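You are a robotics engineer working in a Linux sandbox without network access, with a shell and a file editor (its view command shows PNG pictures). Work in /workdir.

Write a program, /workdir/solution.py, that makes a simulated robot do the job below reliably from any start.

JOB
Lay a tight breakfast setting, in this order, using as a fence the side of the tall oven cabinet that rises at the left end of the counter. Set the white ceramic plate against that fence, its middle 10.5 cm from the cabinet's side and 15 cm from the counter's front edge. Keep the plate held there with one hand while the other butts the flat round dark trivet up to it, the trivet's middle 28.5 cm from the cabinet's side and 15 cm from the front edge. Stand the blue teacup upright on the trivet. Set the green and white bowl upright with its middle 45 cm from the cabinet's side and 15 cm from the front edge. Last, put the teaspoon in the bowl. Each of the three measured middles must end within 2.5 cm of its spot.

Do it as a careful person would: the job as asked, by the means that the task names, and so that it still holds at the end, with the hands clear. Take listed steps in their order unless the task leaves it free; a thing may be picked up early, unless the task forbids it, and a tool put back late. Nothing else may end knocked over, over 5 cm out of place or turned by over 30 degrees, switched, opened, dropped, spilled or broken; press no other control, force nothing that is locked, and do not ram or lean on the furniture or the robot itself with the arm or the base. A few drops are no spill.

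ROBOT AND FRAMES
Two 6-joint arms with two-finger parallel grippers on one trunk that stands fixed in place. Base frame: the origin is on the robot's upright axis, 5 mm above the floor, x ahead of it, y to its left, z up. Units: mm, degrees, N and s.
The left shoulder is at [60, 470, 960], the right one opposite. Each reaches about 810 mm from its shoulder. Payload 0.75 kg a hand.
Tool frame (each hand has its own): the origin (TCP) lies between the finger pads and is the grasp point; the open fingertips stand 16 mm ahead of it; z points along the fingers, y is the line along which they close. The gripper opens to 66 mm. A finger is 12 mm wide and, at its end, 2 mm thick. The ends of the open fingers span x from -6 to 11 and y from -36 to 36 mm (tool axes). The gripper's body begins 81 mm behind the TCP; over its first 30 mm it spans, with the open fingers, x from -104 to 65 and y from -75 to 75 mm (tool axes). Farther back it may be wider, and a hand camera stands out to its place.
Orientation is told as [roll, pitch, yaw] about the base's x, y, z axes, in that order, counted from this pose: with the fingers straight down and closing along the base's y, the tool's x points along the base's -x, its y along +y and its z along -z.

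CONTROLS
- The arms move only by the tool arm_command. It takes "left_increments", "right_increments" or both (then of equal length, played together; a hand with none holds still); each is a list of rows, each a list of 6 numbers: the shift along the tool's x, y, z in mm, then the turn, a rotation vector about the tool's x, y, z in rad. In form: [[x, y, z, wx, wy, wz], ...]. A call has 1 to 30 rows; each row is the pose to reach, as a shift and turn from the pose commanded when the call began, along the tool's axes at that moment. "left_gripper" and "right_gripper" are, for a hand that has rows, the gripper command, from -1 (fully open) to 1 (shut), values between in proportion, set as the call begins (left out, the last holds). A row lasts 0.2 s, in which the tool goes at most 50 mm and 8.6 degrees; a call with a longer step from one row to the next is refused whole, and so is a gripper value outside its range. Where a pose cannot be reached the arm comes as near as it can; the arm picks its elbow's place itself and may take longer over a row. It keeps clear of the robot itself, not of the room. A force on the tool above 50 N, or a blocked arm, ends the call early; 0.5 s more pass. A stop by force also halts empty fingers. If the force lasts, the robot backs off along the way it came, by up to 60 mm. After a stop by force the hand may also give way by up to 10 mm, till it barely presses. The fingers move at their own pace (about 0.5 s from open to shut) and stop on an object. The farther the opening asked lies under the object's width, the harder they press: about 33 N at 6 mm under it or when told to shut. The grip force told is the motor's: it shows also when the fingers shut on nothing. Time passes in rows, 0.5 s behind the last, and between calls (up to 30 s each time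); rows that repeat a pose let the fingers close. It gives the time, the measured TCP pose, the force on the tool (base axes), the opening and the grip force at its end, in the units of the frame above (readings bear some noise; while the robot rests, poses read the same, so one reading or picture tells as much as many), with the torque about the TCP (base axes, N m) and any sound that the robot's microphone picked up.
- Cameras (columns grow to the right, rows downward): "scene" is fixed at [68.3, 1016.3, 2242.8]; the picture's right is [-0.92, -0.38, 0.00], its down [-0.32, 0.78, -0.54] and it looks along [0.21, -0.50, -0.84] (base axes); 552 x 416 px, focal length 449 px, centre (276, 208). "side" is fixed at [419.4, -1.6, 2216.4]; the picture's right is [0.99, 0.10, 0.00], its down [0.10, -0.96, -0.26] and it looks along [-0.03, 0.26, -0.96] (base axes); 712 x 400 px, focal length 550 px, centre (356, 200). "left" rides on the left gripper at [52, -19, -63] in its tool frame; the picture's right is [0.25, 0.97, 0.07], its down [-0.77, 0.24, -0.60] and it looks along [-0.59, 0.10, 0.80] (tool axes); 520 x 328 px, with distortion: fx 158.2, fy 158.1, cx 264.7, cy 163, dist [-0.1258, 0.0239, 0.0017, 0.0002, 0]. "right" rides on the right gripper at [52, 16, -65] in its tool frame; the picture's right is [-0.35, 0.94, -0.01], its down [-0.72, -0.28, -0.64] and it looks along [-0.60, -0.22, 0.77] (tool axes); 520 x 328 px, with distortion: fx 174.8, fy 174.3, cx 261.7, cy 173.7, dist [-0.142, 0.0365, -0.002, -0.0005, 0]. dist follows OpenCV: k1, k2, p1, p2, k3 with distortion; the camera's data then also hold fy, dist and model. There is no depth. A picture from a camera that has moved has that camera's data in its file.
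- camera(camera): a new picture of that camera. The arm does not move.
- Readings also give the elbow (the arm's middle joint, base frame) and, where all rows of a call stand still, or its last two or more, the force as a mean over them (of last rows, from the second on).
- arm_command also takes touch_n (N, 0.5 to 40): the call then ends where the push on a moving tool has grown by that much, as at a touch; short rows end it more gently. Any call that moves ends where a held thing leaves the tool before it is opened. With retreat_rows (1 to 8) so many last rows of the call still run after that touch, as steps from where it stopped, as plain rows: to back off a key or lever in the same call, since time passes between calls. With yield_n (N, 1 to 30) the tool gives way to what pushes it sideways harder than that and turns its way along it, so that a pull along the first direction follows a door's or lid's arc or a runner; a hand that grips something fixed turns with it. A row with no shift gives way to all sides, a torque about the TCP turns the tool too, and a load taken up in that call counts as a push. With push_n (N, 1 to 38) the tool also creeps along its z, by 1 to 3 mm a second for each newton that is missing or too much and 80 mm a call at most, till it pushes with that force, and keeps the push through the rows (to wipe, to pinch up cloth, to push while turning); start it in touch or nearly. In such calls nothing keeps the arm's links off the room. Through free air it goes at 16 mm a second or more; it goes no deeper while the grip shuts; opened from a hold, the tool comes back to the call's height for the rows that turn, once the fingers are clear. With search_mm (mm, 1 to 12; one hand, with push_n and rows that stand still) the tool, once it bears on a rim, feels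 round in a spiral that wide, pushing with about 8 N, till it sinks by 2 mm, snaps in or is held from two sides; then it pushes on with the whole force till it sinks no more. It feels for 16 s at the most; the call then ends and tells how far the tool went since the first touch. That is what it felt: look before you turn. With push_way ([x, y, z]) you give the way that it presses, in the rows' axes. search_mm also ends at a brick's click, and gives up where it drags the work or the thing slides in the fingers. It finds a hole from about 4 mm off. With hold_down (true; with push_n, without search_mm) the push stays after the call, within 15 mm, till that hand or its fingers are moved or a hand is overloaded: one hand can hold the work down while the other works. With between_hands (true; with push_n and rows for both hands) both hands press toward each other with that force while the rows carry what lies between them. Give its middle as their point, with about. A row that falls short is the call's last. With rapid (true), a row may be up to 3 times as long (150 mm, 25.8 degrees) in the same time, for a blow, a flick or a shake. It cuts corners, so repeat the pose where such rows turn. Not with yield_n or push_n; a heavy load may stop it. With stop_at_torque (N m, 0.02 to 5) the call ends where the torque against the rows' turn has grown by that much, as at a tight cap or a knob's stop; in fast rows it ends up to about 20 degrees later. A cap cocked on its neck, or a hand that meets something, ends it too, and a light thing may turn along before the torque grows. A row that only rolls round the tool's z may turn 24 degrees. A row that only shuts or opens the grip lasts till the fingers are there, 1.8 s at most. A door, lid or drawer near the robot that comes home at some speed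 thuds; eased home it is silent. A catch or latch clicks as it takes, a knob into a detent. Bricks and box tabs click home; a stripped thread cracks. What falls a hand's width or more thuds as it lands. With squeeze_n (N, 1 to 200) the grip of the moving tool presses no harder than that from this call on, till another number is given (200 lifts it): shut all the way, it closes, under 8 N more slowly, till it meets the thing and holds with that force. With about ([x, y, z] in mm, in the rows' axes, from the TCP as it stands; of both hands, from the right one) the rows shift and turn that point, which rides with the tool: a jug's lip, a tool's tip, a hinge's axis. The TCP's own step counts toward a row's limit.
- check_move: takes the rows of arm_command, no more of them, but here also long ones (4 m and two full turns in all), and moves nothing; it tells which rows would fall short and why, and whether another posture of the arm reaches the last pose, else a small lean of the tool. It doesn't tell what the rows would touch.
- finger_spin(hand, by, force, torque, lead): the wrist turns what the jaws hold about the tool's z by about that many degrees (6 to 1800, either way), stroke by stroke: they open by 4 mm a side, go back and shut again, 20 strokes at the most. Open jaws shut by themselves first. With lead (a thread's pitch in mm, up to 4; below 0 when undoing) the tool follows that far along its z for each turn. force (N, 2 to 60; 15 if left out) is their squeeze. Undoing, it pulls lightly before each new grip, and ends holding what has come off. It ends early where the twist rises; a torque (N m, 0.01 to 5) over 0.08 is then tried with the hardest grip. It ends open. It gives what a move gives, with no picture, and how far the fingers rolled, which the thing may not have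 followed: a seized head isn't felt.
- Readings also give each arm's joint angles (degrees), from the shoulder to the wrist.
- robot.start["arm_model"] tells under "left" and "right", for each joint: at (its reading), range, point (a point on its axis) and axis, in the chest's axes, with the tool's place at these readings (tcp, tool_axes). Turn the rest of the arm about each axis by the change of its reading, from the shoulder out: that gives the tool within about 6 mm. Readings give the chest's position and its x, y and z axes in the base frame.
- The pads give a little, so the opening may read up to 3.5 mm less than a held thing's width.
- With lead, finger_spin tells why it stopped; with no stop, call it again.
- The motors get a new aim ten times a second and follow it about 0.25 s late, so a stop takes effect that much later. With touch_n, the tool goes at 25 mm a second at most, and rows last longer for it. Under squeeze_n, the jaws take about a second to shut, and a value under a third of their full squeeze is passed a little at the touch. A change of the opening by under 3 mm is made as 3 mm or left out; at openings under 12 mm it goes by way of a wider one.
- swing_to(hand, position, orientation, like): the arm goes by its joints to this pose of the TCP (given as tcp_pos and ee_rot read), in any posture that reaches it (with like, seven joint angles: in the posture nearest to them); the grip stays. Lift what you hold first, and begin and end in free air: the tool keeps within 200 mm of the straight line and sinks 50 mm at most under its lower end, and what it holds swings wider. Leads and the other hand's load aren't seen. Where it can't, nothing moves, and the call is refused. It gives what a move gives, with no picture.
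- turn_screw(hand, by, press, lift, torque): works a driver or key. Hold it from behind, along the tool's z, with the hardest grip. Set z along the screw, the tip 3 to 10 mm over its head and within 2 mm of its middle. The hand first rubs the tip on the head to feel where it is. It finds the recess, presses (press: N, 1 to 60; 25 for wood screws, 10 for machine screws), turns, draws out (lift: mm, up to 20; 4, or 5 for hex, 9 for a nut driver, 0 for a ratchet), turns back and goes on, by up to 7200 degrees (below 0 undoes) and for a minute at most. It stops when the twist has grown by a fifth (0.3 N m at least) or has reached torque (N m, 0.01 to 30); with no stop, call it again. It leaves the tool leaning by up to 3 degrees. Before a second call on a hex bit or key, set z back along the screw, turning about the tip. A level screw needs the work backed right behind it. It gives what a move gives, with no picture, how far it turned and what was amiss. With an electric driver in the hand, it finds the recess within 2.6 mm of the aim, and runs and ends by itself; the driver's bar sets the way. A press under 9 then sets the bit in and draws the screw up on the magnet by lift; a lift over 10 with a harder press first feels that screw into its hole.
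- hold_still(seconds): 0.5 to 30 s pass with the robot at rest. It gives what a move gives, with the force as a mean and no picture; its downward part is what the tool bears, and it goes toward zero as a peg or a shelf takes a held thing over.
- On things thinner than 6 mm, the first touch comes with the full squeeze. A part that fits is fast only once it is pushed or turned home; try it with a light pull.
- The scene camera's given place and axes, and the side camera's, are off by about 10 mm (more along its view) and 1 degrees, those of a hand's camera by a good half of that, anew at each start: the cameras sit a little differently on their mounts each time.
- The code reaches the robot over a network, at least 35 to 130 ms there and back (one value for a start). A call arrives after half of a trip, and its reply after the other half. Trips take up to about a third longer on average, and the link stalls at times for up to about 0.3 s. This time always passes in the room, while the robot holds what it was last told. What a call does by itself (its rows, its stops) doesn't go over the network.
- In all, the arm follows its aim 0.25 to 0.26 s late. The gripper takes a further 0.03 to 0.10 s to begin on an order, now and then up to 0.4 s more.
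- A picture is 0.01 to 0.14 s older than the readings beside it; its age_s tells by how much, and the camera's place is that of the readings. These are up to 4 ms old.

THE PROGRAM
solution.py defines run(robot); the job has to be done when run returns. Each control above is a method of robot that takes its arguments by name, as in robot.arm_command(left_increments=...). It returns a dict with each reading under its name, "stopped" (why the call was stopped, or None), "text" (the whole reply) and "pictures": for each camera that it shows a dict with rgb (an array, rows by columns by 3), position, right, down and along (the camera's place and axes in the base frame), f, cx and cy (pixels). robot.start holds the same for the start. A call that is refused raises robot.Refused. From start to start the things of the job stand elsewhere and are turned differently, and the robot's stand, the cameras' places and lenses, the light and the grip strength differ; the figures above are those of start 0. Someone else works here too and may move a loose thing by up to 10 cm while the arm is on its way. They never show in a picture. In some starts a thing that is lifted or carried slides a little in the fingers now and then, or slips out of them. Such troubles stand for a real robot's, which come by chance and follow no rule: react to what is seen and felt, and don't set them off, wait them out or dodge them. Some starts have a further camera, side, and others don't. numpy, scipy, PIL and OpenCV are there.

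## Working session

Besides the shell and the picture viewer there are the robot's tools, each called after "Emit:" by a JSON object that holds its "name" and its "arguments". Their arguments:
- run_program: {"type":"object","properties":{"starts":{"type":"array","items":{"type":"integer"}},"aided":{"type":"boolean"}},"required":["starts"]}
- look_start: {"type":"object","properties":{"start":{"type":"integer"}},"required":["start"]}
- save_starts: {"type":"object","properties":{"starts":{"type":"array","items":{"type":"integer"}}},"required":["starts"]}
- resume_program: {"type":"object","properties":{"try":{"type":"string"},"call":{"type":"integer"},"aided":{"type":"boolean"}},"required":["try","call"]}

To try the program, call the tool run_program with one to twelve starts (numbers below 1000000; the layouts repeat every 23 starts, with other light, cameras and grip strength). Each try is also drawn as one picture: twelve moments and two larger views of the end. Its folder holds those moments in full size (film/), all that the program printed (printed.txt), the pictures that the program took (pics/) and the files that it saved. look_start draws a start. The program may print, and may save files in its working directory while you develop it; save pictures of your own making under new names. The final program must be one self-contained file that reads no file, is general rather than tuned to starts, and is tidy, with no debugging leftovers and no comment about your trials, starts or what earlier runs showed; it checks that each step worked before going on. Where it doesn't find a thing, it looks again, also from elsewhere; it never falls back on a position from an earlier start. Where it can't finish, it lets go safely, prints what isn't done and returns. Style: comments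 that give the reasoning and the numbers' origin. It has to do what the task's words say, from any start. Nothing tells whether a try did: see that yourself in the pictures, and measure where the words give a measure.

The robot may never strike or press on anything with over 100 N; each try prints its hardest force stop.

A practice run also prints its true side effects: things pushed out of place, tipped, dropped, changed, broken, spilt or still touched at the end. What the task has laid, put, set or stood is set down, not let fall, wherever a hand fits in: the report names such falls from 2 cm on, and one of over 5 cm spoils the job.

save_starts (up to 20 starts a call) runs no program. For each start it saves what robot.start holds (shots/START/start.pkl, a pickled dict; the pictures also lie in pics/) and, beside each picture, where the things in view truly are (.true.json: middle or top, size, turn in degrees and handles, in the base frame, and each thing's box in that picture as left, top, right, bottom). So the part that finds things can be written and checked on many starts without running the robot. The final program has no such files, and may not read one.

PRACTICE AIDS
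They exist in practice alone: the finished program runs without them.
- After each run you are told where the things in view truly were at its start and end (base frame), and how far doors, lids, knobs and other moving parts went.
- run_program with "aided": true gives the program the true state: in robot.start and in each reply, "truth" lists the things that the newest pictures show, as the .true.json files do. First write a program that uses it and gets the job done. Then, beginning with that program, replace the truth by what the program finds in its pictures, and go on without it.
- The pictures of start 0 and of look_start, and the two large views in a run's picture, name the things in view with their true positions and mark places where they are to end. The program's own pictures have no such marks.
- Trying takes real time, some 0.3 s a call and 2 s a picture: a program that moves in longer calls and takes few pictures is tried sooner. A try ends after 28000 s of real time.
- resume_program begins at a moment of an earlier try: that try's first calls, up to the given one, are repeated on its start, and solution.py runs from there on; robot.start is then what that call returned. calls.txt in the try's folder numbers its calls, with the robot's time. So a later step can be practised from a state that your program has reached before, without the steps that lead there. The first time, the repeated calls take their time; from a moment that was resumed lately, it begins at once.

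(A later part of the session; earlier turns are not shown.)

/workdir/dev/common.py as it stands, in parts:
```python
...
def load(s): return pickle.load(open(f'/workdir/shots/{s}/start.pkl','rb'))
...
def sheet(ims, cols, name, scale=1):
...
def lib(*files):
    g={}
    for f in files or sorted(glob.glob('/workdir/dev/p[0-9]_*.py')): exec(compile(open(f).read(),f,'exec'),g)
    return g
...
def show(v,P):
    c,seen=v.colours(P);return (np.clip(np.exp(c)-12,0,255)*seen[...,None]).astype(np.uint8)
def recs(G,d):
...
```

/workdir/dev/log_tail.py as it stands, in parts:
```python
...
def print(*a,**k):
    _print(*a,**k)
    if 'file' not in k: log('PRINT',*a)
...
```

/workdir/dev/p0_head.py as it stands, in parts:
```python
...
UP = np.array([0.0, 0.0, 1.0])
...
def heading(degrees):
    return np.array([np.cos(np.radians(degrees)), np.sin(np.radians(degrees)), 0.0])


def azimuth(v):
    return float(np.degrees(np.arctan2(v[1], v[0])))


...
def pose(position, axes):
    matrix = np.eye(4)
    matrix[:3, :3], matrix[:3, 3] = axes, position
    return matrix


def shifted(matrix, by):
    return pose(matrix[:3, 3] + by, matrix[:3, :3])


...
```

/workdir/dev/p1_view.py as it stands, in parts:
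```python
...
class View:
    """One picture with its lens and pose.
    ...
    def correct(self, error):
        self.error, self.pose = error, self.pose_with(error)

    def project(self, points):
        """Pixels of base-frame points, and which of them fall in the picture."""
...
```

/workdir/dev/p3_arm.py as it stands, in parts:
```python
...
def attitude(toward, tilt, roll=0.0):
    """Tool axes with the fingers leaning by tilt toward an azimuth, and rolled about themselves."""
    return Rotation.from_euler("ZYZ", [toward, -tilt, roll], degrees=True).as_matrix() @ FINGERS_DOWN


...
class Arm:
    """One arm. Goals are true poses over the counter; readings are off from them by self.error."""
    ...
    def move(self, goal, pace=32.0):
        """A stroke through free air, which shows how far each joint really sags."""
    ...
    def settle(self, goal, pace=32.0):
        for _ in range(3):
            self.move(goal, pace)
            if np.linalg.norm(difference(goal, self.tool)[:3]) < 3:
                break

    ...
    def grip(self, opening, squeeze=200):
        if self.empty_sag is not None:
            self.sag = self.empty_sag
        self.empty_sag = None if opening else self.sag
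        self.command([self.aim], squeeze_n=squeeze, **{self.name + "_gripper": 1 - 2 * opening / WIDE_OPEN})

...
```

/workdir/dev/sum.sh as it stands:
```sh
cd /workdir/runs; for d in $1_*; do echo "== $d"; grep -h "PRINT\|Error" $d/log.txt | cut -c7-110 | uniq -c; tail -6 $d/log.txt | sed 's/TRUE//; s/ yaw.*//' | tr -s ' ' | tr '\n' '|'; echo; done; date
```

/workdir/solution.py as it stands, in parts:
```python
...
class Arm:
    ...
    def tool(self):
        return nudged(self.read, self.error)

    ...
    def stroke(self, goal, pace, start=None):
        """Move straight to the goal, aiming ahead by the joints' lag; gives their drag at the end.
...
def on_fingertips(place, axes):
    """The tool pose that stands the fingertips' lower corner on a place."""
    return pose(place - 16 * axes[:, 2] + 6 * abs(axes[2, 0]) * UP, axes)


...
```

```bash
cd /workdir/dev && sh sum.sh 018; awk '/find cup/{n++} n>=2' ../runs/018_start15/log.txt | cut -c1-170 | head -70
```

```text
== 018_start1
      1 Setback: the plate is no longer seen where it was.
      1 The setting is laid.
57.315655371|plate [ 95. 153.] z[ 0. 20.] tilt 0|trivet [278. 148.] z[-2. 10.] tilt 0|cup [265. 154.] z[10. 72.] tilt 0|bowl [435. 154.] z[ 0. 63.] tilt 0|spoon [461. 166.] z[-1. 88.] tilt 37|
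== 018_start12
      1 Setback: the plate is no longer seen where it was.
      1 Setback: the right arm was stopped in row 9 (right hand): the held thing left the tool.
      1 Setback: the right arm was stopped in row 11 (right hand): the held thing left the tool.
      1 The setting is laid.
71.616400208|plate [ 95. 150.] z[ 0. 20.] tilt 0|trivet [269. 150.] z[-1. 11.] tilt 0|cup [269. 156.] z[10. 72.] tilt 0|bowl [450. 158.] z[ 0. 64.] tilt 0|spoon [443. 131.] z[ 2. 88.] tilt 34|
== 018_start15
      1 noside
      1 Giving up: the right arm was stopped in row 4 (right hand): the force on the tool passed its limit at 50
      1 Not done: putting the cup in its place; putting the bowl in its place; putting the spoon in its place.
30.454663131|plate [100. 141.] z[ 0. 20.] tilt 0|trivet [274. 148.] z[-1. 11.] tilt 0|cup [405. 317.] z[ 0. 62.] tilt 0|bowl [680. 77.] z[ 0. 67.] tilt 0|spoon [550. 327.] z[ 0. 14.] tilt 0|
== 018_start18
      1 noside
      1 Setback: the spoon is not between the fingers.
      1 Setback: the right arm was stopped in row 1 (right hand): the held thing left the tool.
      1 The setting is laid.
87.511325283|plate [ 94. 149.] z[ 0. 20.] tilt 0|trivet [267. 153.] z[-1. 11.] tilt 0|cup [265. 154.] z[10. 72.] tilt 0|bowl [443. 157.] z[ 0. 72.] tilt 0|spoon [419. 179.] z[ 2. 99.] tilt 35|
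== 018_start6
      1 noside
      1 The setting is laid.
58.193750033|plate [ 95. 152.] z[-1. 19.] tilt 0|trivet [268. 152.] z[-2. 10.] tilt 0|cup [284. 152.] z[ 9. 72.] tilt 0|bowl [444. 160.] z[-1. 64.] tilt 0|spoon [450. 187.] z[-1. 89.] tilt 36|
== 018_start8
      1 The setting is laid.
73.18454310999999|plate [ 95. 153.] z[ 0. 20.] tilt 0|trivet [272. 154.] z[-1. 11.] tilt 0|cup [279. 155.] z[10. 72.] tilt 0|bowl [450. 157.] z[ 0. 71.] tilt 0|spoon [448. 186.] z[ 1. 97.] tilt 35|
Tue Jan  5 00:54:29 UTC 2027
  find cup OK 0.81 r42.0 [421. 321.   0.] 55 TRUE [412. 316.] z[ 0. 62.] tilt 0 yaw 71.0
  plan 22 right (array([392., 298.,  59.]), array([ 40., -38.,   0.,  53.])) (array([257., 127.,  68.]), array([ 40., -38.,   0.,  53.]))
   #116 grip r (32,) {} 32.1 [437. 234. 107.]
   #117 mv r [416. 270.  85.] miss [-1.   0.6 -0.3  0.2  0.3  0.4] J [ 32  39   0  61  28  28 -38] o 32.1 sag [ 0.1  0.3 -0.1]
  locate right 235 [-1.5 10.8 -6.4 -2.2 -1.8  0.5]
  find cup OK 0.66 r42.0 [422. 318.   0.] 80 TRUE [412. 316.] z[ 0. 62.] tilt 0 yaw 71.0
   #121 mv r [394. 296.  59.] miss [-0.8  2.3  0.7  0.2  0.1  0.1] J [ 33  49   0  48  24  31 -33] o 32.1 sag [ 0.2  0.2 -0.1]
   #122 grip r (0,) {'squeeze': 32} 6.8 [391. 296.  60.]
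   #123 mv r [391. 296.  75.] miss [-0.1  1.  -9.7 -0.2  1.2 -0.3] J [ 33  49   0  46  23  32 -31] o 6.5 sag [ 0.2  0.2 -0.1]
   #124 mv r [390. 297.  81.] miss [ -0.3   0.4 -10.6  -0.4   1.3  -0.2] J [ 33  49   0  45  23  33 -30] o 6.5 sag [ 0.1 -0.4  0.2]
   #125 mv r [389. 297.  85.] miss [ -0.5  -0.7 -15.7  -0.7   1.4  -0.3] J [ 33  49   0  45  22  34 -30] o 6.5 sag [ 0.1 -1.   0.6]
  !! stroke Stopped('the right arm was stopped in row 4 (right hand): the force on the tool passed its limit at 50 N (the readings are from after the stop)')
   #127 mv r [389. 295.  85.] miss [  0.   -0.4 -13.4  -0.8   1.   -0. ] J [ 33  49   0  45  22  34 -29] o 6.5 sag [ 0.1 -1.5  0.3]
  !! stroke Stopped('the right arm was stopped in row 4 (right hand): the force on the tool passed its limit at 50 N (the readings are from after the stop)')
  !! stroke Stopped('the right arm was stopped in row 4 (right hand): the force on the tool passed its limit at 50 N (the readings are from after the stop)')
  !! stroke Trouble('the right arm was stopped in row 4 (right hand): the force on the tool passed its limit at 50 N (the readings are from after the stop)')
PRINT Giving up: the right arm was stopped in row 4 (right hand): the force on the tool passed its limit at 50 N (the readings are from after the stop).
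   #131 grip r (32,) {} 31.6 [389. 292.  65.]
   #132 mv r [405. 274. 100.] miss [-0.9  1.   8.   0.5 -0.6  0.2] J [ 32  40   0  54  24  34 -31] o 31.6 sag [ 0.2  0.2 -0.1]
   #133 mv r [442. 230. 148.] miss [-2.2  0.7  1.4  0.1 -0.2  0.3] J [ 31  26   0  71  28  32 -36] o 31.6 sag [ 0.1  0.6 -0.1]
   #134 grip r (66.0,) {} 65.6 [442. 229. 149.]
   #135 mv r [442. 229. 165.] miss [ 0.  -0.7  4.3  0.5 -0.4  0.1] J [ 31  25   0  68  26  35 -34] o 65.6 sag [ 0.1  0.8 -0.4]
   #136 mv r [ 563. -191.  247.] miss [-1.6  3.7 -1.6  0.1 -1.3  0.2] J [ 60 -21   0  93   2 106   6] o 65.6 sag [ 0.1  1.  -0.4]
PRINT Not done: putting the cup in its place; putting the bowl in its place; putting the spoon in its place.
cpu
30.454663131
plate TRUE [100. 141.] z[ 0. 20.] tilt 0 yaw -85.0
trivet TRUE [274. 148.] z[-1. 11.] tilt 0 yaw -84.0
cup TRUE [405. 317.] z[ 0. 62.] tilt 0 yaw 81.0
bowl TRUE [680.  77.] z[ 0. 67.] tilt 0 yaw 81.0
spoon TRUE [550. 327.] z[ 0. 14.] tilt 0 yaw 140.0
```

```bash
cd /workdir/dev && for s in 12 18; do echo == $s; awk '/find spoon/{n++} n>=2' ../runs/018_start$s/log.txt | cut -c1-170 | grep -v "locate" | head -95; done
```

```text
== 12
  find spoon OK 0.81 r75.0 [556. 304.   0.] 162 TRUE [552. 302.] z[ 0. 14.] tilt 0 yaw -18.0
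  plan 6 right (array([554., 295.,  16.]), array([ -2.,  -5.,   0., -18.])) (array([443., 118.,  65.]), array([  8.,  26.,  -0., -18.]))
   #197 grip r (30,) {} 30.0 [546. 279. 106.]
   #198 mv r [553. 291.  61.] miss [-1.6 -0.4 -0.1  0.2  0.5 -0.1] J [17 36  0 52 -1 87 33] o 30.0 sag [-0.  -0.2  0.3]
  find spoon OK 0.76 r70.0 [557. 303.   0.] 162 TRUE [552. 302.] z[ 0. 14.] tilt 0 yaw -18.0
   #203 mv r [555. 294.  15.] miss [-1.6  0.4  3.3  0.2  0.4  0.1] J [17 37  0 59 -1 79 33] o 30.3 sag [ 0.  -0.2  0.3]
   #204 grip r (14,) {} 17.0 [558. 292.  18.]
   #205 mv r [555. 294.  13.] miss [-1.3 -2.   4.4 -0.1  0.4 -0.2] J [17 37  0 59 -2 79 34] o 15.0 sag [ 0.  -0.2  0.3]
   #206 mv r [552. 295.   9.] miss [-1.5 -2.7  8.6 -0.1  0.4 -0.1] J [17 37  0 58 -2 80 34] o 15.7 sag [ 0.  -0.2  0.3]
   #207 grip r (0,) {'squeeze': 32} 5.1 [555. 294.  18.]
  !! stroke Setback('the right arm was stopped in row 9 (right hand): the held thing left the tool')
PRINT Setback: the right arm was stopped in row 9 (right hand): the held thing left the tool.
   #209 grip r (30,) {} 30.0 [553. 291.  79.]
   #210 mv r [554. 285. 126.] miss [-1.8 -0.   6.5  0.2 -0.6  0.2] J [17 28  0 52 -1 87 34] o 30.0 sag [ 0.  -0.2  0.3]
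   #211 mv r [559. 263. 201.] miss [-2.2  0.4  1.2  0.1 -0.2  0.1] J [18 21  0 51 -2 89 34] o 30.0 sag [0.  0.3 0.2]
   #212 grip r (66.0,) {} 66.0 [558. 261. 205.]
  find spoon OK 0.81 r75.0 [552. 295.   0.] 162 TRUE [549. 296.] z[-1. 15.] tilt 5 yaw -19.0
  plan 8 right (array([550., 285.,  16.]), array([ -2.,  -5.,   0., -18.])) (array([443., 118.,  65.]), array([  8.,  26.,  -0., -18.]))
   #217 mv r [549. 276. 106.] miss [ 0.6  0.9 -0.2  0.2 -0.5  0.2] J [19 31  0 51 -2 89 34] o 66.0 sag [-0.   0.7 -0.3]
  find spoon OK 0.84 r75.0 [552. 294.   0.] 160 TRUE [549. 296.] z[-1. 15.] tilt 5 yaw -19.0
  plan 7 right (array([550., 285.,  16.]), array([ -2.,  -5.,   0., -20.])) (array([442., 118.,  65.]), array([  9.,  25.,  -0., -20.]))
   #222 grip r (30,) {} 30.0 [548. 276. 107.]
   #223 mv r [549. 281.  61.] miss [ 1.3  1.   0.1  0.1 -0.4  0.2] J [18 34  0 55 -2 85 36] o 30.0 sag [-0.1  0.9 -0.7]
  find spoon OK 0.75 r75.0 [552. 294.   0.] 160 TRUE [549. 296.] z[-1. 15.] tilt 5 yaw -19.0
   #228 mv r [550. 285.  14.] miss [ 2.1  1.3  3.5 -0.  -0.1  0.1] J [18 36  0 61 -2 78 36] o 30.2 sag [-0.1  0.9 -0.7]
   #229 grip r (14,) {} 16.2 [553. 286.  18.]
   #230 mv r [550. 285.  13.] miss [ 1.1 -2.8  4.3 -0.3  0.  -0.2] J [18 35  0 61 -2 78 36] o 16.2 sag [-0.1  0.9 -0.7]
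   #231 mv r [547. 283.   9.] miss [ 2.1 -5.7  8.5 -0.5 -0.3 -0.2] J [18 35  0 62 -2 77 36] o 15.9 sag [-0.1  0.9 -0.7]
   #232 grip r (0,) {'squeeze': 32} 5.3 [554. 286.  18.]
  !! stroke Setback('the right arm was stopped in row 11 (right hand): the held thing left the tool')
PRINT Setback: the right arm was stopped in row 11 (right hand): the held thing left the tool.
   #234 grip r (30,) {} 30.0 [549. 284.  97.]
   #235 mv r [550. 276. 145.] miss [ 1.3  0.9  2.6  0.2 -0.5  0.1] J [18 28  0 50 -2 88 36] o 30.0 sag [-0.1  0.9 -0.7]
   #236 mv r [554. 256. 216.] miss [ 2.2  0.3  0.5  0.  -0.1  0.1] J [18 20  0 50 -1 89 37] o 30.0 sag [-0.1  0.9 -0.4]
   #237 grip r (66.0,) {} 66.0 [554. 258. 219.]
  find spoon OK 0.78 r65.0 [544. 269.   0.] 158 TRUE [541. 265.] z[-4. 18.] tilt 18 yaw -20.0
  plan 11 right (array([542., 261.,  16.]), array([  0.,  -0.,   0., -22.])) (array([445., 135.,  60.]), array([ 10.,  24.,  -0., -22.]))
   #242 mv r [543. 260. 106.] miss [-0.2  0.4 -0.9 -0.1 -0.3  0.3] J [19 32  0 50  0 94 39] o 66.0 sag [-0.   0.6  0.2]
  find spoon OK 0.81 r65.0 [544. 272.   0.] 160 TRUE [541. 265.] z[-4. 18.] tilt 18 yaw -20.0
  plan 8 right (array([542., 265.,  16.]), array([  0.,  -0.,   0., -20.])) (array([446., 135.,  60.]), array([  9.,  24.,  -0., -20.]))
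   #247 grip r (30,) {} 30.0 [541. 258. 107.]
   #248 mv r [542. 265.  61.] miss [-0.4 -0.4 -1.5 -0.1  0.2 -0. ] J [18 34  0 55  1 89 37] o 30.0 sag [-0.1  0.8 -0.3]
  find spoon OK 0.67 r65.0 [544. 272.   0.] 160 TRUE [541. 265.] z[-4. 18.] tilt 18 yaw -20.0
   #253 mv r [542. 265.  14.] miss [ 0.9  0.   3.5  0.1 -0.2  0. ] J [18 35  0 62  2 81 36] o 30.3 sag [-0.1  0.7 -0.4]
   #254 grip r (14,) {} 15.9 [545. 265.  17.]
   #255 mv r [542. 265.  13.] miss [ 0.4 -3.1  4.1 -0.2  0.1 -0.3] J [18 35  0 62  1 82 37] o 15.6 sag [-0.1  0.7 -0.4]
   #256 mv r [539. 264.   9.] miss [ 0.8 -6.   8.  -0.2 -0.  -0.4] J [18 35  0 62  1 81 37] o 15.9 sag [-0.1  0.7 -0.4]
   #257 grip r (0,) {'squeeze': 32} 4.5 [543. 267.  17.]
   #258 mv r [544. 260. 126.] miss [-0.   1.5  4.   0.2 -0.5  0.1] J [18 29  0 50  2 93 37] o 4.5 sag [-0.1  0.7 -0.4]
   #259 mv r [544. 260. 126.] miss [-0.3 -0.8 -2.9 -0.   0.2 -0.1] J [18 29  0 51  2 93 37] o 4.5 sag [-0.2  0.9 -0.2]
   #260 mv r [448. 132. 126.] miss [ 3.6  0.  -0.5 -0.3 -0.9 -0.1] J [ 28  32   0  50  21 110  51] o 4.5 sag [-0.1  0.9 -0.6]
   #261 mv r [448. 132. 126.] miss [ 1.2 -0.7 -1.  -0.5 -0.1 -0.2] J [ 28  32   0  50  21 111  51] o 4.5 sag [-0.1  0.7 -0.2]
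  find bowl OK 0.76 r69.0 [451. 158.  -0.]  TRUE [450. 158.] z[ 0. 64.] tilt 0 yaw 9.0 HELD TRUE [447. 131.] z[ 79. 154.] tilt 32 yaw -16.0
   #266 mv r [446. 135.  57.] miss [ 0.2 -0.8  1.7 -0.4 -0.3 -0.3] J [ 28  33   0  61  21 101  48] o 4.5 sag [-0.1  0.6 -0. ]
   #267 grip r (30,) {} 30.6 [447. 135.  57.]
   #268 mv r [451. 147. 102.] miss [ 2.2  0.5  0.8 -0.2 -0.6 -0. ] J [ 27  35   0  49  21 110  50] o 30.6 sag [-0.1  0.7 -0.4]
   #269 mv r [467. 166. 167.] miss [-1.1 -1.6  3.9 -0.  -0.6 -0.1] J [ 24  26   0  50  22 105  46] o 30.6 sag [-0.1  0.6  0.1]
   #270 grip r (66.0,) {} 65.5 [469. 165. 171.]
  find spoon OK 1.00 r0.0 [452. 157.  -0.]  TRUE [443. 131.] z[ 2. 88.] tilt 34 yaw -19.0
  plan 11 left (array([205.,  82., 165.]), array([-23., -19.,   0., -50.])) (array([205.,  82., 165.]), array([-23., -19.,   0., -50.]))
   #275 mv r [ 530. -117.  230.] miss [-1.7  3.4 -4.3 -0.9 -0.4 -0.3] J [ 64 -20   0  94  -1 104   8] o 65.5 sag [-0.1  1.  -0.1]
   #276 mv l [205.  82. 165.] miss [  1.3   0.3 -11.2   1.7   0.2   0.3] J [51 18  0 68  0 65  2] o 66.0 sag [ 0.5 -0.8 -0.5]
  find plate OK 0.87 r99.0 [ 96. 152.   0.]  TRUE [ 95. 150.] z[ 0. 20.] tilt 0 yaw -94.0
  find trivet OK 0.79 r75.0 [268. 150.   0.]  TRUE [269. 150.] z[-1. 11.] tilt 0 yaw 83.0
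  find cup OK 1.06 r42.0 [270. 160.   9.] 35 TRUE [269. 156.] z[10. 72.] tilt 0 yaw 38.0
  find bowl OK 0.95 r69.0 [453. 160.  -0.]  TRUE [450. 158.] z[ 0. 64.] tilt 0 yaw 9.0
  find spoon OK 1.00 r0.0 [452. 157.  -0.]  TRUE [443. 131.] z[ 2. 88.] tilt 34 yaw -19.0
   #281 mv l [207.  81. 165.] miss [ 2.2  1.4 -6.7  0.6 -0.4  0.3] J [51 18  0 67  0 66  3] o 66.0 sag [ 0.7 -1.3 -0.6]
   #282 mv l [  33. -168.  230.] miss [ 3.9 -2.9  2.  -0.4 -0.9  0.4] J [ 61 -18   0  90   2 106   9] o 66.0 sag [ 0.7 -1.4 -1.3]
PRINT The setting is laid.
cpu
71.616400208
plate TRUE [ 95. 150.] z[ 0. 20.] tilt 0 yaw -94.0
trivet TRUE [269. 150.] z[-1. 11.] tilt 0 yaw 83.0
cup TRUE [269. 156.] z[10. 72.] tilt 0 yaw 38.0
bowl TRUE [450. 158.] z[ 0. 64.] tilt 0 yaw 9.0
spoon TRUE [443. 131.] z[ 2. 88.] tilt 34 yaw -19.0
== 18
  find spoon OK 0.36 r75.0 [477. 190.   0.] -174 TRUE [628. 280.] z[ 0. 15.] tilt 0 yaw -178.0
  plan 82 right (array([483., 159.,  17.]), array([  5., -14.,   0., 186.])) (array([403., 130.,  77.]), array([ 23., -16.,   0., 101.]))
   #192 mv l [ 170. -200.  246.] miss [ 0.7  1.6 -1.9  0.1 -0.8  0.3] J [ 66 -16   0  90  -4 108  10] o 65.9 sag [ 0.3 -0.5  0.5]
   #194 mv r [497. 133. 165.] miss [ 2.8 -3.4 -1.6 -0.   0.3 -0.6] J [  44   30    0   49   -7   79 -139] o 65.9 sag [-0.3  0.3 -0.2]
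   #195 mv r [493. 137. 104.] miss [-0.5 -0.1 -0.4 -0.1  0.  -0.1] J [  44   35    0   51   -7   78 -139] o 65.9 sag [-0.   0.2 -0.2]
  find spoon NO 0.33 r75.0 [462. 205.   0.] -164 TRUE [628. 280.] z[ 0. 15.] tilt 0 yaw -178.0
  plan 14 right (array([518., 146., 165.]), array([ 13., -16.,   0.,  39.])) (array([518., 146., 165.]), array([ 13., -16.,   0.,  39.]))
   #199 mv r [495. 139. 165.] miss [-0.5  0.6  2.6  0.2 -0.1  0. ] J [  44   28    0   50   -7   78 -139] o 65.9 sag [-0.1  0.2 -0.3]
   #201 mv r [518. 146. 165.] miss [ 0.3 -2.6  0.1 -0.1  0.1  0. ] J [40 27  0 52 -2 79  4] o 65.9 sag [-0.1  0.2 -0. ]
  find spoon NO 0.31 r70.0 [510. 144.   0.] 150 TRUE [628. 280.] z[ 0. 15.] tilt 0 yaw -178.0
  find spoon OK 0.43 r75.0 [637. 280.   0.] 2 TRUE [628. 280.] z[ 0. 15.] tilt 0 yaw -178.0
  plan 81 right (array([637., 284.,  17.]), array([  0., -15.,   0.,   2.])) (array([434., 169.,  65.]), array([ 30., -28.,   0.,  47.]))
   #205 mv r [643. 250. 165.] miss [-0.4  1.1 -2.9  0.1  0.8  0.4] J [26 30  0 49 -7 77 26] o 65.9 sag [ 0.1  0.4 -0.3]
   #206 mv r [641. 256. 104.] miss [-1.1  0.2 -5.8 -0.1  1.  -0.1] J [25 35  0 51 -7 76 27] o 65.9 sag [0.1 0.1 0. ]
  find spoon OK 0.71 r75.0 [641. 281.   0.] 2 TRUE [628. 280.] z[ 0. 15.] tilt 0 yaw -178.0
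  plan 73 right (array([640., 284.,  17.]), array([  0., -15.,   0.,   2.])) (array([434., 169.,  65.]), array([ 30., -28.,   0.,  47.]))
   #210 grip r (30,) {} 30.0 [638. 255.  97.]
   #211 mv r [642. 271.  60.] miss [ 0.1  2.4  1.8  0.4  0.1 -0. ] J [24 40  0 49 -7 74 26] o 30.0 sag [ 0.2 -0.2  0.1]
   #212 mv r [642. 271.  60.] miss [-1.5  1.9  0.8  0.1  0.3  0.5] J [24 39  0 50 -7 74 25] o 30.0 sag [ 0.1 -0.4  0.6]
  find spoon OK 0.78 r75.0 [638. 284.   0.] 4 TRUE [628. 280.] z[ 0. 15.] tilt 0 yaw -178.0
   #216 mv r [638. 287.  15.] miss [ 3.5 -1.  46.   1.1 -4.3  0.8] J [24 43  0 44 -8 74 24] o 30.0 sag [ 0.  -0.4  0.7]
   #217 grip r (14,) {} 14.0 [639. 291.  61.]
   #218 mv r [638. 287.  14.] miss [ 3.8 -1.7 46.5  0.5 -4.5  1.1] J [24 43  0 44 -8 74 24] o 14.0 sag [ 0.  -0.4  0.7]
   #219 mv r [636. 283.   8.] miss [ 4.3 -2.7 53.1  0.9 -4.8  1.7] J [24 41  0 46 -8 72 24] o 14.0 sag [ 0.  -0.4  0.7]
   #220 grip r (0,) {'squeeze': 32} 0.0 [639. 288.  61.]
PRINT Setback: the spoon is not between the fingers.
   #221 grip r (30,) {} 30.0 [639. 288.  61.]
   #222 mv r [642. 275. 107.] miss [-3.4  0.1 -0.7  0.4  0.7 -0. ] J [24 35  0 50 -8 73 24] o 30.0 sag [ 0.  -0.4  0.7]
   #223 mv r [648. 244. 171.] miss [-0.9 -0.7  0.1  0.2  0.3  0. ] J [25 28  0 50 -8 78 24] o 30.0 sag [ 0.1 -0.   0.1]
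   #224 grip r (66.0,) {} 65.9 [649. 242. 176.]
  find spoon OK 0.80 r75.0 [641. 281.   0.] 2 TRUE [628. 280.] z[ 0. 15.] tilt 0 yaw -178.0
  plan 75 right (array([640., 285.,  17.]), array([  0., -15.,   0.,   2.])) (array([434., 169.,  65.]), array([ 30., -28.,   0.,  47.]))
   #228 mv r [644. 258. 104.] miss [-1.6  0.5 -0.6  0.3  0.3  0.3] J [25 34  0 51 -6 76 25] o 65.9 sag [0.2 0.1 0. ]
  find spoon OK 0.74 r75.0 [640. 280.   0.] 2 TRUE [628. 280.] z[ 0. 15.] tilt 0 yaw -178.0
  plan 61 right (array([639., 284.,  17.]), array([  0., -15.,   0.,   2.])) (array([434., 169.,  65.]), array([ 30., -28.,   0.,  47.]))
   #232 grip r (30,) {} 30.0 [643. 257. 103.]
   #233 mv r [641. 271.  60.] miss [-0.3  2.9 -1.   0.5  0.3  0. ] J [24 40  0 49 -6 74 26] o 30.0 sag [ 0.2  0.2 -0.3]
   #234 mv r [641. 271.  60.] miss [-0.4  1.5 -1.7  0.4  0.4 -0. ] J [24 40  0 49 -6 74 26] o 30.0 sag [ 0.1  0.1 -0.1]
  find spoon OK 0.76 r75.0 [639. 281.   0.] 4 TRUE [628. 280.] z[ 0. 15.] tilt 0 yaw -178.0
   #238 mv r [639. 285.  15.] miss [-2.1  2.7  3.3  0.5  0.  -0.3] J [24 45  0 46 -6 73 26] o 30.1 sag [ 0.2 -0.1  0.1]
   #239 grip r (14,) {} 14.4 [637. 283.  18.]
   #240 mv r [639. 285.  14.] miss [-1.   1.7  4.4  0.4  0.  -0. ] J [24 46  0 46 -6 73 25] o 14.4 sag [ 0.2 -0.1  0.1]
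   #241 mv r [640. 286.  10.] miss [-1.8  3.6  8.6  0.5 -0.1  0. ] J [24 46  0 46 -6 73 25] o 14.6 sag [ 0.2 -0.1  0.1]
   #242 grip r (0,) {'squeeze': 32} 5.5 [639. 284.  18.]
   #243 mv r [638. 286.  31.] miss [ 0.2  1.8  0.8  0.4  0.2 -0.2] J [24 45  0 45 -6 74 25] o 0.0 sag [ 0.2 -0.1  0.1]
  !! stroke Setback('the right arm was stopped in row 1 (right hand): the held thing left the tool')
PRINT Setback: the right arm was stopped in row 1 (right hand): the held thing left the tool.
   #245 grip r (30,) {} 30.0 [636. 286.  33.]
   #246 mv r [639. 274.  79.] miss [-2.8  1.7  7.6  0.2 -0.4  0.3] J [24 36  0 51 -7 72 26] o 30.0 sag [ 0.2 -0.1  0.1]
   #247 mv r [644. 245. 153.] miss [-0.5 -0.2  3.   0.2 -0.2 -0. ] J [25 29  0 51 -7 77 26] o 30.0 sag [ 0.   0.4 -0. ]
   #248 grip r (66.0,) {} 65.9 [644. 244. 159.]
  find spoon OK 0.84 r75.0 [640. 287.   0.] 2 TRUE [628. 285.] z[ 0. 15.] tilt 0 yaw -178.0
  plan 72 right (array([640., 291.,  17.]), array([  0., -15.,   0.,   2.])) (array([434., 169.,  65.]), array([ 30., -28.,   0.,  47.]))
   #252 mv r [643. 263. 104.] miss [ 0.2  1.2  0.5  0.1 -0.  -0.1] J [25 35  0 49 -7 76 26] o 65.9 sag [ 0.   0.6 -0. ]
  find spoon OK 0.80 r75.0 [640. 286.   0.] 2 TRUE [628. 285.] z[ 0. 15.] tilt 0 yaw -178.0
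  plan 70 right (array([639., 290.,  17.]), array([  0., -15.,   0.,   2.])) (array([434., 169.,  65.]), array([ 30., -28.,   0.,  47.]))
   #256 grip r (30,) {} 30.0 [642. 265. 105.]
   #257 mv r [642. 275.  60.] miss [ 0.1 -1.3  0.3 -0.   0.1 -0.3] J [24 38  0 52 -7 71 26] o 30.0 sag [-0.   0.5  0.2]
  find spoon OK 0.76 r75.0 [638. 288.   0.] 4 TRUE [628. 285.] z[ 0. 15.] tilt 0 yaw -178.0
   #261 mv r [638. 292.  15.] miss [ 0.3  1.2  4.   0.2 -0.6 -0.1] J [24 48  0 42 -7 75 25] o 30.0 sag [0.  0.5 0.2]
   #262 grip r (14,) {} 14.4 [640. 292.  18.]
   #263 mv r [638. 292.  14.] miss [ 0.6 -1.6  4.1 -0.1 -0.4 -0.4] J [23 48  0 42 -7 75 25] o 14.4 sag [0.  0.5 0.2]
   #264 mv r [636. 291.  10.] miss [ 1.5 -2.6  8.  -0.2 -0.5 -0.3] J [24 48  0 42 -7 75 25] o 14.3 sag [0.  0.5 0.2]
   #265 grip r (0,) {'squeeze': 32} 6.0 [638. 292.  18.]
   #266 mv r [637. 294.  31.] miss [-1.   0.   3.3  0.1 -0.2  0.2] J [24 46  0 42 -7 74 25] o 5.9 sag [0.  0.5 0.2]
   #267 mv r [637. 294.  47.] miss [-0.   0.6  0.1 -0.1  0.1 -0. ] J [24 45  0 41 -7 75 25] o 5.9 sag [ 0.   0.9 -0.1]
   #268 mv r [639. 288.  31.] miss [-0.1 -1.  -2.6 -0.3  0.2 -0. ] J [24 46  0 44 -7 75 25] o 5.9 sag [-0.   0.7  0.2]
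   #269 mv r [640. 289.  41.] miss [ 0.2 -0.  -0.8 -0.1  0.1  0. ] J [24 45  0 43 -7 75 25] o 5.9 sag [-0.   0.6  0.1]
   #270 mv r [639. 290.  53.] miss [ 0.5  0.2  5.6  0.2 -0.6 -0. ] J [24 44  0 43 -7 75 25] o 5.9 sag [-0.   0.5  0.2]
   #271 mv r [642. 285.  42.] miss [-0.4  0.9 -1.5 -0.2  0.2  0.1] J [24 44  0 45 -8 75 25] o 5.9 sag [-0.   0.8  0.3]
   #272 mv r [640. 286.  53.] miss [-0.8 -0.7 -0.7 -0.2  0.1 -0. ] J [24 43  0 45 -8 75 25] o 5.9 sag [-0.1  0.6  0.4]
   #273 mv r [644. 279.  37.] miss [-0.4 -0.5 -1.2 -0.   0.2 -0. ] J [24 43  0 47 -8 75 25] o 5.9 sag [-0.1  0.7  0.2]
   #274 mv r [644. 280.  48.] miss [-0.7 -0.4 -1.4 -0.1  0.1  0. ] J [24 42  0 47 -8 75 25] o 5.9 sag [-0.1  0.7  0.1]
   #275 mv r [648. 273.  31.] miss [-0.9 -0.5 -1.3  0.1 -0.   0. ] J [24 42  0 50 -8 74 25] o 5.9 sag [-0.1  0.8 -0.2]
   #276 mv r [643. 280. 136.] miss [ 0.5  0.8  0.6 -0.1 -0.  -0.1] J [24 33  0 49 -8 70 26] o 5.9 sag [-0.1  1.  -0.7]
   #277 mv r [434. 169. 136.] miss [ 1.7 -1.4 -2.2 -0.5 -0.2 -0.4] J [43 30  0 59  0 48 -1] o 5.9 sag [-0.2  0.8 -0.3]
   #278 mv r [434. 169. 136.] miss [ 1.1 -0.9 -1.4 -0.6 -0.3  0.1] J [43 30  0 59  0 48 -2] o 5.9 sag [-0.2  0.7 -0.3]
  find bowl NO 0.18 r65.0 [330. 112.  -0.]  TRUE [445. 155.] z[ 0. 72.] tilt 0 yaw -179.0 HELD TRUE [430. 172.] z[ 81. 159.] tilt 26 yaw -133.0
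   #282 mv r [434. 169.  62.] miss [ 2.7 -2.   3.6 -0.2 -0.8 -0.1] J [43 32  0 70  2 36 -3] o 5.9 sag [-0.2  0.5 -0.2]
   #283 mv r [432. 166.  58.] miss [ 5.5 -2.1  6.6  0.2 -1.3 -0.5] J [43 32  0 70  1 35 -2] o 5.9 sag [-0.2  0.5 -0.2]
   #284 grip r (30,) {} 30.0 [434. 172.  65.]
   #285 mv r [449. 159. 105.] miss [-0.8 -0.9 -1.5 -0.3 -0.3  0.1] J [43 26  0 73  0 38 -2] o 30.0 sag [0.  0.5 0.2]
   #286 mv r [485. 126. 155.] miss [-0.4  0.6  0.5 -0.  -0.3  0.1] J [43 15  0 80  0 42 -2] o 30.0 sag [-0.   0.6 -0.2]
   #287 grip r (66.0,) {} 65.9 [485. 127. 156.]
  find spoon OK 1.00 r0.0 [451. 156.  -0.]  TRUE [419. 179.] z[ 2. 99.] tilt 35 yaw -139.0
  plan 9 left (array([239., 100., 165.]), array([-12., -16.,   0., -37.])) (array([239., 100., 165.]), array([-12., -16.,   0., -37.]))
   #291 mv r [ 669. -167.  246.] miss [-1.6  2.5 -1.9 -0.3 -1.4  0.3] J [ 65 -18   0  91  -1 106  11] o 65.9 sag [-0.1  0.7 -0.3]
   #292 mv l [239. 100. 165.] miss [ 5.2  1.7 -0.8  0.8 -0.2  0.5] J [39 20  0 64 -5 78  2] o 65.9 sag [ 0.5 -0.2 -0. ]
  find plate OK 0.85 r101.0 [ 95. 151.   0.]  TRUE [ 94. 149.] z[ 0. 20.] tilt 0 yaw -95.0
  find trivet OK 0.62 r75.0 [271. 154.   0.]  TRUE [267. 153.] z[-1. 11.] tilt 0 yaw -92.0
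  find cup OK 0.95 r42.0 [267. 157.   9.] -85 TRUE [265. 154.] z[10. 72.] tilt 0 yaw -86.0
  find bowl OK 0.94 r79.0 [447. 159.  -0.]  TRUE [443. 157.] z[ 0. 72.] tilt 0 yaw -179.0
  find spoon OK 1.00 r0.0 [451. 156.  -0.]  TRUE [419. 179.] z[ 2. 99.] tilt 35 yaw -139.0
   #296 mv l [ 170. -200.  246.] miss [ 2.9 -0.5 -4.7  0.5 -0.9  0.3] J [ 65 -16   0  90  -4 108   9] o 65.9 sag [ 0.4 -0.8  0.8]
PRINT The setting is laid.
```

```bash
cd /workdir/dev && ls ../runs/018_start12/pics | tail -60 | tr '\n' ' '; cat > t39.py <<'EOF'
from common import *
import sys
G=lib();globals().update(G)
ims=[]
for d,ks in (('018_start12',[2,]),('018_start18',[6]),('018_start8',[2]),('018_start1',[2])):
    R=recs(G,d);S=[r for r in R if r['name']=='spoon']
    for k in ks:
        r=S[k];v=r['views'][0];c=np.array(r['truth']['teaspoon']['centre'],float);p=v.project(c)[0].astype(int)
        im=cv2.getRectSubPix(v.rgb.astype(np.uint8),(240,240),tuple(map(float,p)));ims.append(im)
    r=[r for r in R if r['name']=='bowl'][-2];v=r['views'][0]
    ims.append(cv2.getRectSubPix(v.rgb.astype(np.uint8),(240,240),(260.,170.)))
sheet(ims,4,'o.png',1.6)
EOF
python3 t39.py
```

```text
222_right.json 222_right.png 223_side.json 223_side.png 224_scene.json 224_scene.png 237_right.json 237_right.png 238_side.json 238_side.png 239_scene.json 239_scene.png 242_right.json 242_right.png 243_side.json 243_side.png 244_scene.json 244_scene.png 248_right.json 248_right.png 249_side.json 249_side.png 250_scene.json 250_scene.png 263_right.json 263_right.png 264_side.json 264_side.png 265_scene.json 265_scene.png 268_right.json 268_right.png 269_side.json 269_side.png 270_scene.json 270_scene.png 274_right.json 274_right.png 275_side.json 275_side.png 276_scene.json 276_scene.png 288_right.json 288_right.png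 289_side.json 289_side.png 290_scene.json 290_scene.png 297_right.json 297_right.png 298_side.json 298_side.png 299_scene.json 299_scene.png 303_left.json 303_left.png 304_side.json 304_side.png 305_scene.json 305_scene.png 
```

View /workdir/dev/o.png

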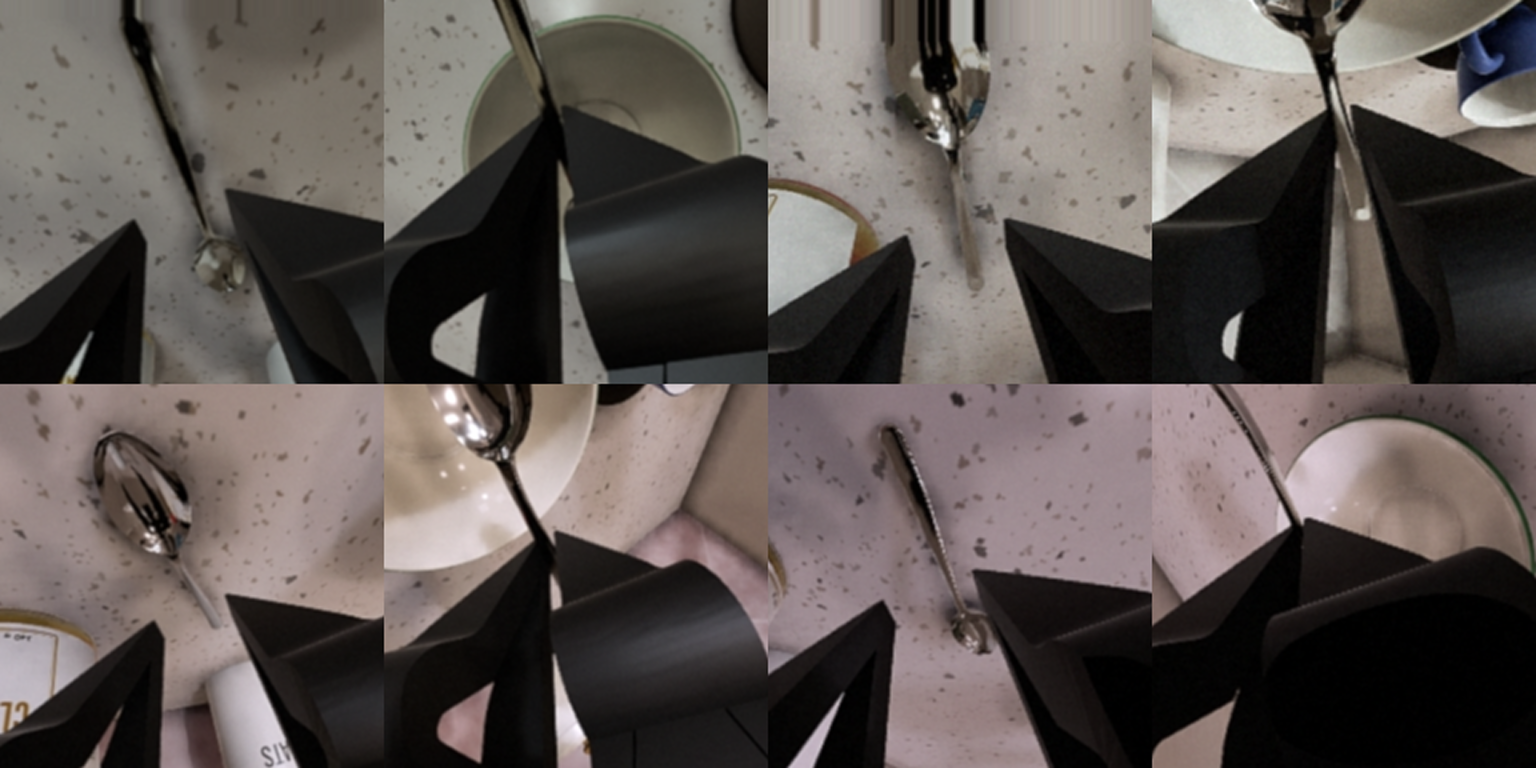

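```bash
cd /workdir/dev && grep -B2 -A3 "#198 mv" ../runs/018_start12/log.txt | cut -c1-150; cat > exp_tail.py <<'EOF'


import pickle
np.set_printoptions(precision=1,suppress=True,linewidth=220)
def run(robot):
    a=Arm(robot,'right');a.error=np.array(ERR);T={};last={}
    take=Arm.take
    def tk(s,r): last.update(r);take(s,r)
    Arm.take=tk
    def truth():
        t=robot.camera(camera='side')['truth']
        for x in (t['things'] if isinstance(t,dict) else t): T[x['name']]=x
        s=T['teaspoon'];return np.array(s['centre'],float),-heading(s['yaw']),s
    a.take(robot.swing_to(hand='right',position=list(a.read[:3,3]+[0,0,10]),orientation=list(robot.start['right_ee_rot'])))
    a.aim=shifted(a.aim,10*UP)
    c,h,s=truth();z=T['back counter']['top'][2];c[2]=z;print(s)
    a.grip(66)
    P=[]
    for yaw,tilt in ((azimuth(h)-90,25),(azimuth(h)-90,45)):
        g=pose(c+35*UP+10*heading(yaw),attitude(yaw,tilt));a.move(shifted(g,40*UP));a.settle(g)
        a.take(robot.hold_still(seconds=.5));P.append((robot.camera(camera='right')['pictures']['right'],a.read,a.error,c,h))
    pickle.dump(P,open('P.pkl','wb'))
    a.move(shifted(g,40*UP))
EOF
grep -A1 "#198 mv" ../runs/018_start12/log.txt | tail -1
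```

```text
  plan 6 right (array([554., 295.,  16.]), array([ -2.,  -5.,   0., -18.])) (array([443., 118.,  65.]), array([  8.,  26.,  -0., -18.]))
   #197 grip r (30,) {} 30.0 [546. 279. 106.]
   #198 mv r [553. 291.  61.] miss [-1.6 -0.4 -0.1  0.2  0.5 -0.1] J [17 36  0 52 -1 87 33] o 30.0 sag [-0.  -0.2  0.3]
  locate right 328 [-1.   0.   0.4 -1.6  1.2 -1.8]
  find spoon OK 0.76 r70.0 [557. 303.   0.] 162 TRUE [552. 302.] z[ 0. 14.] tilt 0 yaw -18.0
   #203 mv r [555. 294.  15.] miss [-1.6  0.4  3.3  0.2  0.4  0.1] J [17 37  0 59 -1 79 33] o 30.3 sag [ 0.  -0.2  0.3]
  locate right 328 [-1.   0.   0.4 -1.6  1.2 -1.8]
```

```bash
cd /workdir/dev && sed -i 's/np.array(ERR)/np.array([-1,4.,.4,-1.6,1.2,-1.8])/' exp_tail.py && cat >> exp_tail.py <<'EOF'
    for rep in range(2):
      for along,sq in ((8,32),(8,12),(8,5),(-8,32),(-8,10),(25,32),(25,10),(40,12)):
        c,h,s=truth();c[2]=z
        g=on_fingertips(c+along*h,attitude(azimuth(-h),5))
        a.grip(30);a.settle(shifted(g,30*UP));a.stroke(shifted(g,-2*UP),9);a.grip(14);a.stroke(shifted(g,-4*UP),9)
        a.grip(0,sq);a.take(robot.hold_still(seconds=1));o=[a.opening];zz=a.tool[2,3]-z;out=''
        try:
            for k in range(4):
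                a.move(shifted(g,(16+6*(k%2))*UP),9);o.append(a.opening)
                if k in(0,3): s=truth()[2];out+=f" {np.array(s['foot_top_z'])-z} t{s['tilt']} at {a.tool[2,3]-z:.0f}"
            a.stroke(g,9)
        except Setback as e: out+=' SLIP'
        print(along,sq,f'{zz:.1f}',o,last['right_finger_force'],out)
        a.grip(30);a.move(shifted(g,30*UP))
EOF
cat p[0-9]_*.py exp_tail.py > ../solution.py
```

```text
(no output)
```

Emit:
{"name": "resume_program", "arguments": {"try": "018_start12", "call": 198, "aided": true}}

```text
start 12: the program ran to its end; ended at 649 s after 280 calls; force stops 0; side effects: none; picture: runs/019_start12/film.png
truly, at the start (base frame, mm): side plate middle [465.0, -51.0, 930.0], turned -96.0 degrees; back counter top [560.0, -101.0, 920.0], turned -96.0 degrees; round trivet middle [370.0, -250.0, 925.0], turned 82.0 degrees; teacup middle [636.0, -155.0, 951.0], turned 33.0 degrees; cereal bowl middle [363.0, -457.0, 952.0], turned 6.0 degrees; teaspoon middle [590.0, -317.0, 927.0], turned -18.0 degrees; microwave door middle [421.0, 744.0, 1314.0], turned to 0.0 degrees (shut 0.0, open 95.0); oven temperature dial middle [354.0, 389.0, 948.0], turned to 0.0 degrees (shut 0.0, open 280.0); tissue box middle [351.0, -642.0, 996.0], turned -89.0 degrees; lid middle [647.0, -449.0, 1038.0], turned -115.0 degrees; honey jar middle [647.0, -449.0, 981.0], turned -115.0 degrees
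truly, at the end (base frame, mm): side plate middle [486.0, 153.0, 930.0], turned -94.0 degrees; back counter top [560.0, -101.0, 920.0], turned -96.0 degrees; round trivet middle [468.0, -20.0, 925.0], turned 83.0 degrees; teacup middle [484.0, -13.0, 961.0], turned 38.0 degrees; cereal bowl middle [457.0, -201.0, 952.0], turned 9.0 degrees; teaspoon middle [579.0, -364.0, 927.0], turned 3.0 degrees; honey jar middle [648.0, -449.0, 981.0], turned -115.0 degrees; lid middle [648.0, -449.0, 1038.0], turned -115.0 degrees; second back drawer middle [483.0, -465.0, 773.0], slid to 0.0 (shut 0.0, open 380.0); canister middle [782.0, -318.0, 1018.0], turned -97.0 degrees; lid middle [782.0, -318.0, 1123.0], turned -97.0 degrees; oven temperature dial middle [354.0, 389.0, 948.0], turned to 0.0 degrees (shut 0.0, open 280.0); snack jar middle [663.0, -646.0, 1019.0], turned -87.0 degrees; tissue box middle [351.0, -642.0, 996.0], turned -89.0 degrees; snack jar lid middle [663.0, -646.0, 1148.0], turned -87.0 degrees; first back drawer middle [532.0, -10.0, 773.0], slid to 0.0 (shut 0.0, open 380.0)
truly, parts that move: microwave door turns from 0 (shut) to 95 (open) degrees: 0 at the start, 0 to 0 on the way, 0 at the end; oven temperature dial turns from 0 (shut) to 280 (open) degrees: 0 at the start, 0 to 0 on the way, 0 at the end; second back drawer slides from 0 (shut) to 380 (open) mm: 0 at the start, 0 to 0 on the way, 0 at the end; first back drawer slides from 0 (shut) to 380 (open) mm: 0 at the start, 0 to 0 on the way, 0 at the end
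{'name': 'teaspoon', 'centre': [590.0, -317.0, 927.0], 'size': [132.0, 27.0, 13.0], 'yaw': -18.0, 'tilt': 0, 'foot_top_z': [920.0, 934.0], 'handles': [[572.0, -312.0, 927.0]]}
8 32 18.1 [5.3, 5.3, 5.3, 5.3, 5.3] 28.1  [11. 25.] t1 at 29 [19. 34.] t1 at 38
8 12 18.0 [5.5, 5.5, 5.5, 5.5, 5.5] 11.6  [ 6. 28.] t18 at 28 [18. 39.] t19 at 40
8 5 18.1 [12.6, 5.9, 5.9, 5.7, 5.7] 6.9  [13. 28.] t1 at 33 [20. 35.] t1 at 40
-8 32 18.0 [3.6, 3.6, 3.6, 3.6, 3.6] 28.2  [10. 36.] t28 at 33 [17. 42.] t29 at 40
-8 10 18.1 [4.7, 4.5, 4.5, 4.5, 4.5] 10.7  [10. 32.] t19 at 32 [20. 42.] t19 at 43
25 32 18.0 [6.2, 6.2, 6.2, 6.2, 6.2] 28.1  [ 8. 29.] t14 at 30 [17. 37.] t15 at 39
25 10 18.0 [9.2, 6.5, 6.5, 6.5, 6.5] 12.5  [ 9. 31.] t18 at 31 [17. 39.] t19 at 39
40 12 18.1 [8.1, 7.7, 7.7, 7.7, 7.7] 11.1  [ 8. 31.] t19 at 30 [18. 39.] t19 at 40
8 32 18.1 [5.2, 5.1, 5.1, 5.1, 5.1] 28.0  [ 7. 27.] t13 at 28 [18. 38.] t13 at 40
8 12 18.1 [6.1, 5.6, 5.7, 5.7, 5.7] 10.8  [12. 29.] t7 at 32 [21. 38.] t7 at 41
8 5 18.0 [10.7] 5.2  SLIP
-8 32 18.1 [4.3, 4.3, 4.3, 4.3, 4.3] 28.2  [11. 30.] t7 at 32 [17. 35.] t7 at 38
-8 10 18.1 [14.2, 4.5, 4.5, 4.5, 4.5] 10.5  [ 9. 23.] t1 at 31 [19. 33.] t0 at 40
25 32 18.1 [6.6, 6.5, 6.4, 6.4, 6.4] 28.1  [ 9. 27.] t8 at 30 [20. 37.] t8 at 39
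25 10 17.9 [6.8, 6.8, 6.8, 6.8, 6.8] 21.7  [10. 25.] t2 at 29 [21. 37.] t3 at 40
40 12 18.0 [8.1, 7.7, 7.7, 7.7, 7.7] 10.1  [11. 33.] t21 at 33 [17. 40.] t21 at 39
```

```bash
cd /workdir/dev && cat > t40.py <<'EOF'
from common import *
G=lib();globals().update(G)
P=pickle.load(open('../runs/019_start12/P.pkl','rb'))
m=[r for r in recs(G,'018_start12') if r['name']=='spoon'][2]['views'][0].mount
ims=[]
for pic,read,err,c,h in P:
    v=View('right',pic,read);v.mount=m;v.correct(err)
    ims.append(cv2.resize(v.rgb.astype(np.uint8),None,fx=1.5,fy=1.5))
    zz,a=np.meshgrid(np.arange(40,-20,-.2),np.arange(-78,78,.2),indexing='ij')
    im=show(v,c+a[...,None]*h+zz[...,None]*UP).copy();im[::50,::3]=[255,0,0];im[::3,40::50]=[255,0,0];ims.append(im)
sheet(ims,2,'o.png')
EOF
python3 t40.py
```

```text
(no output)
```

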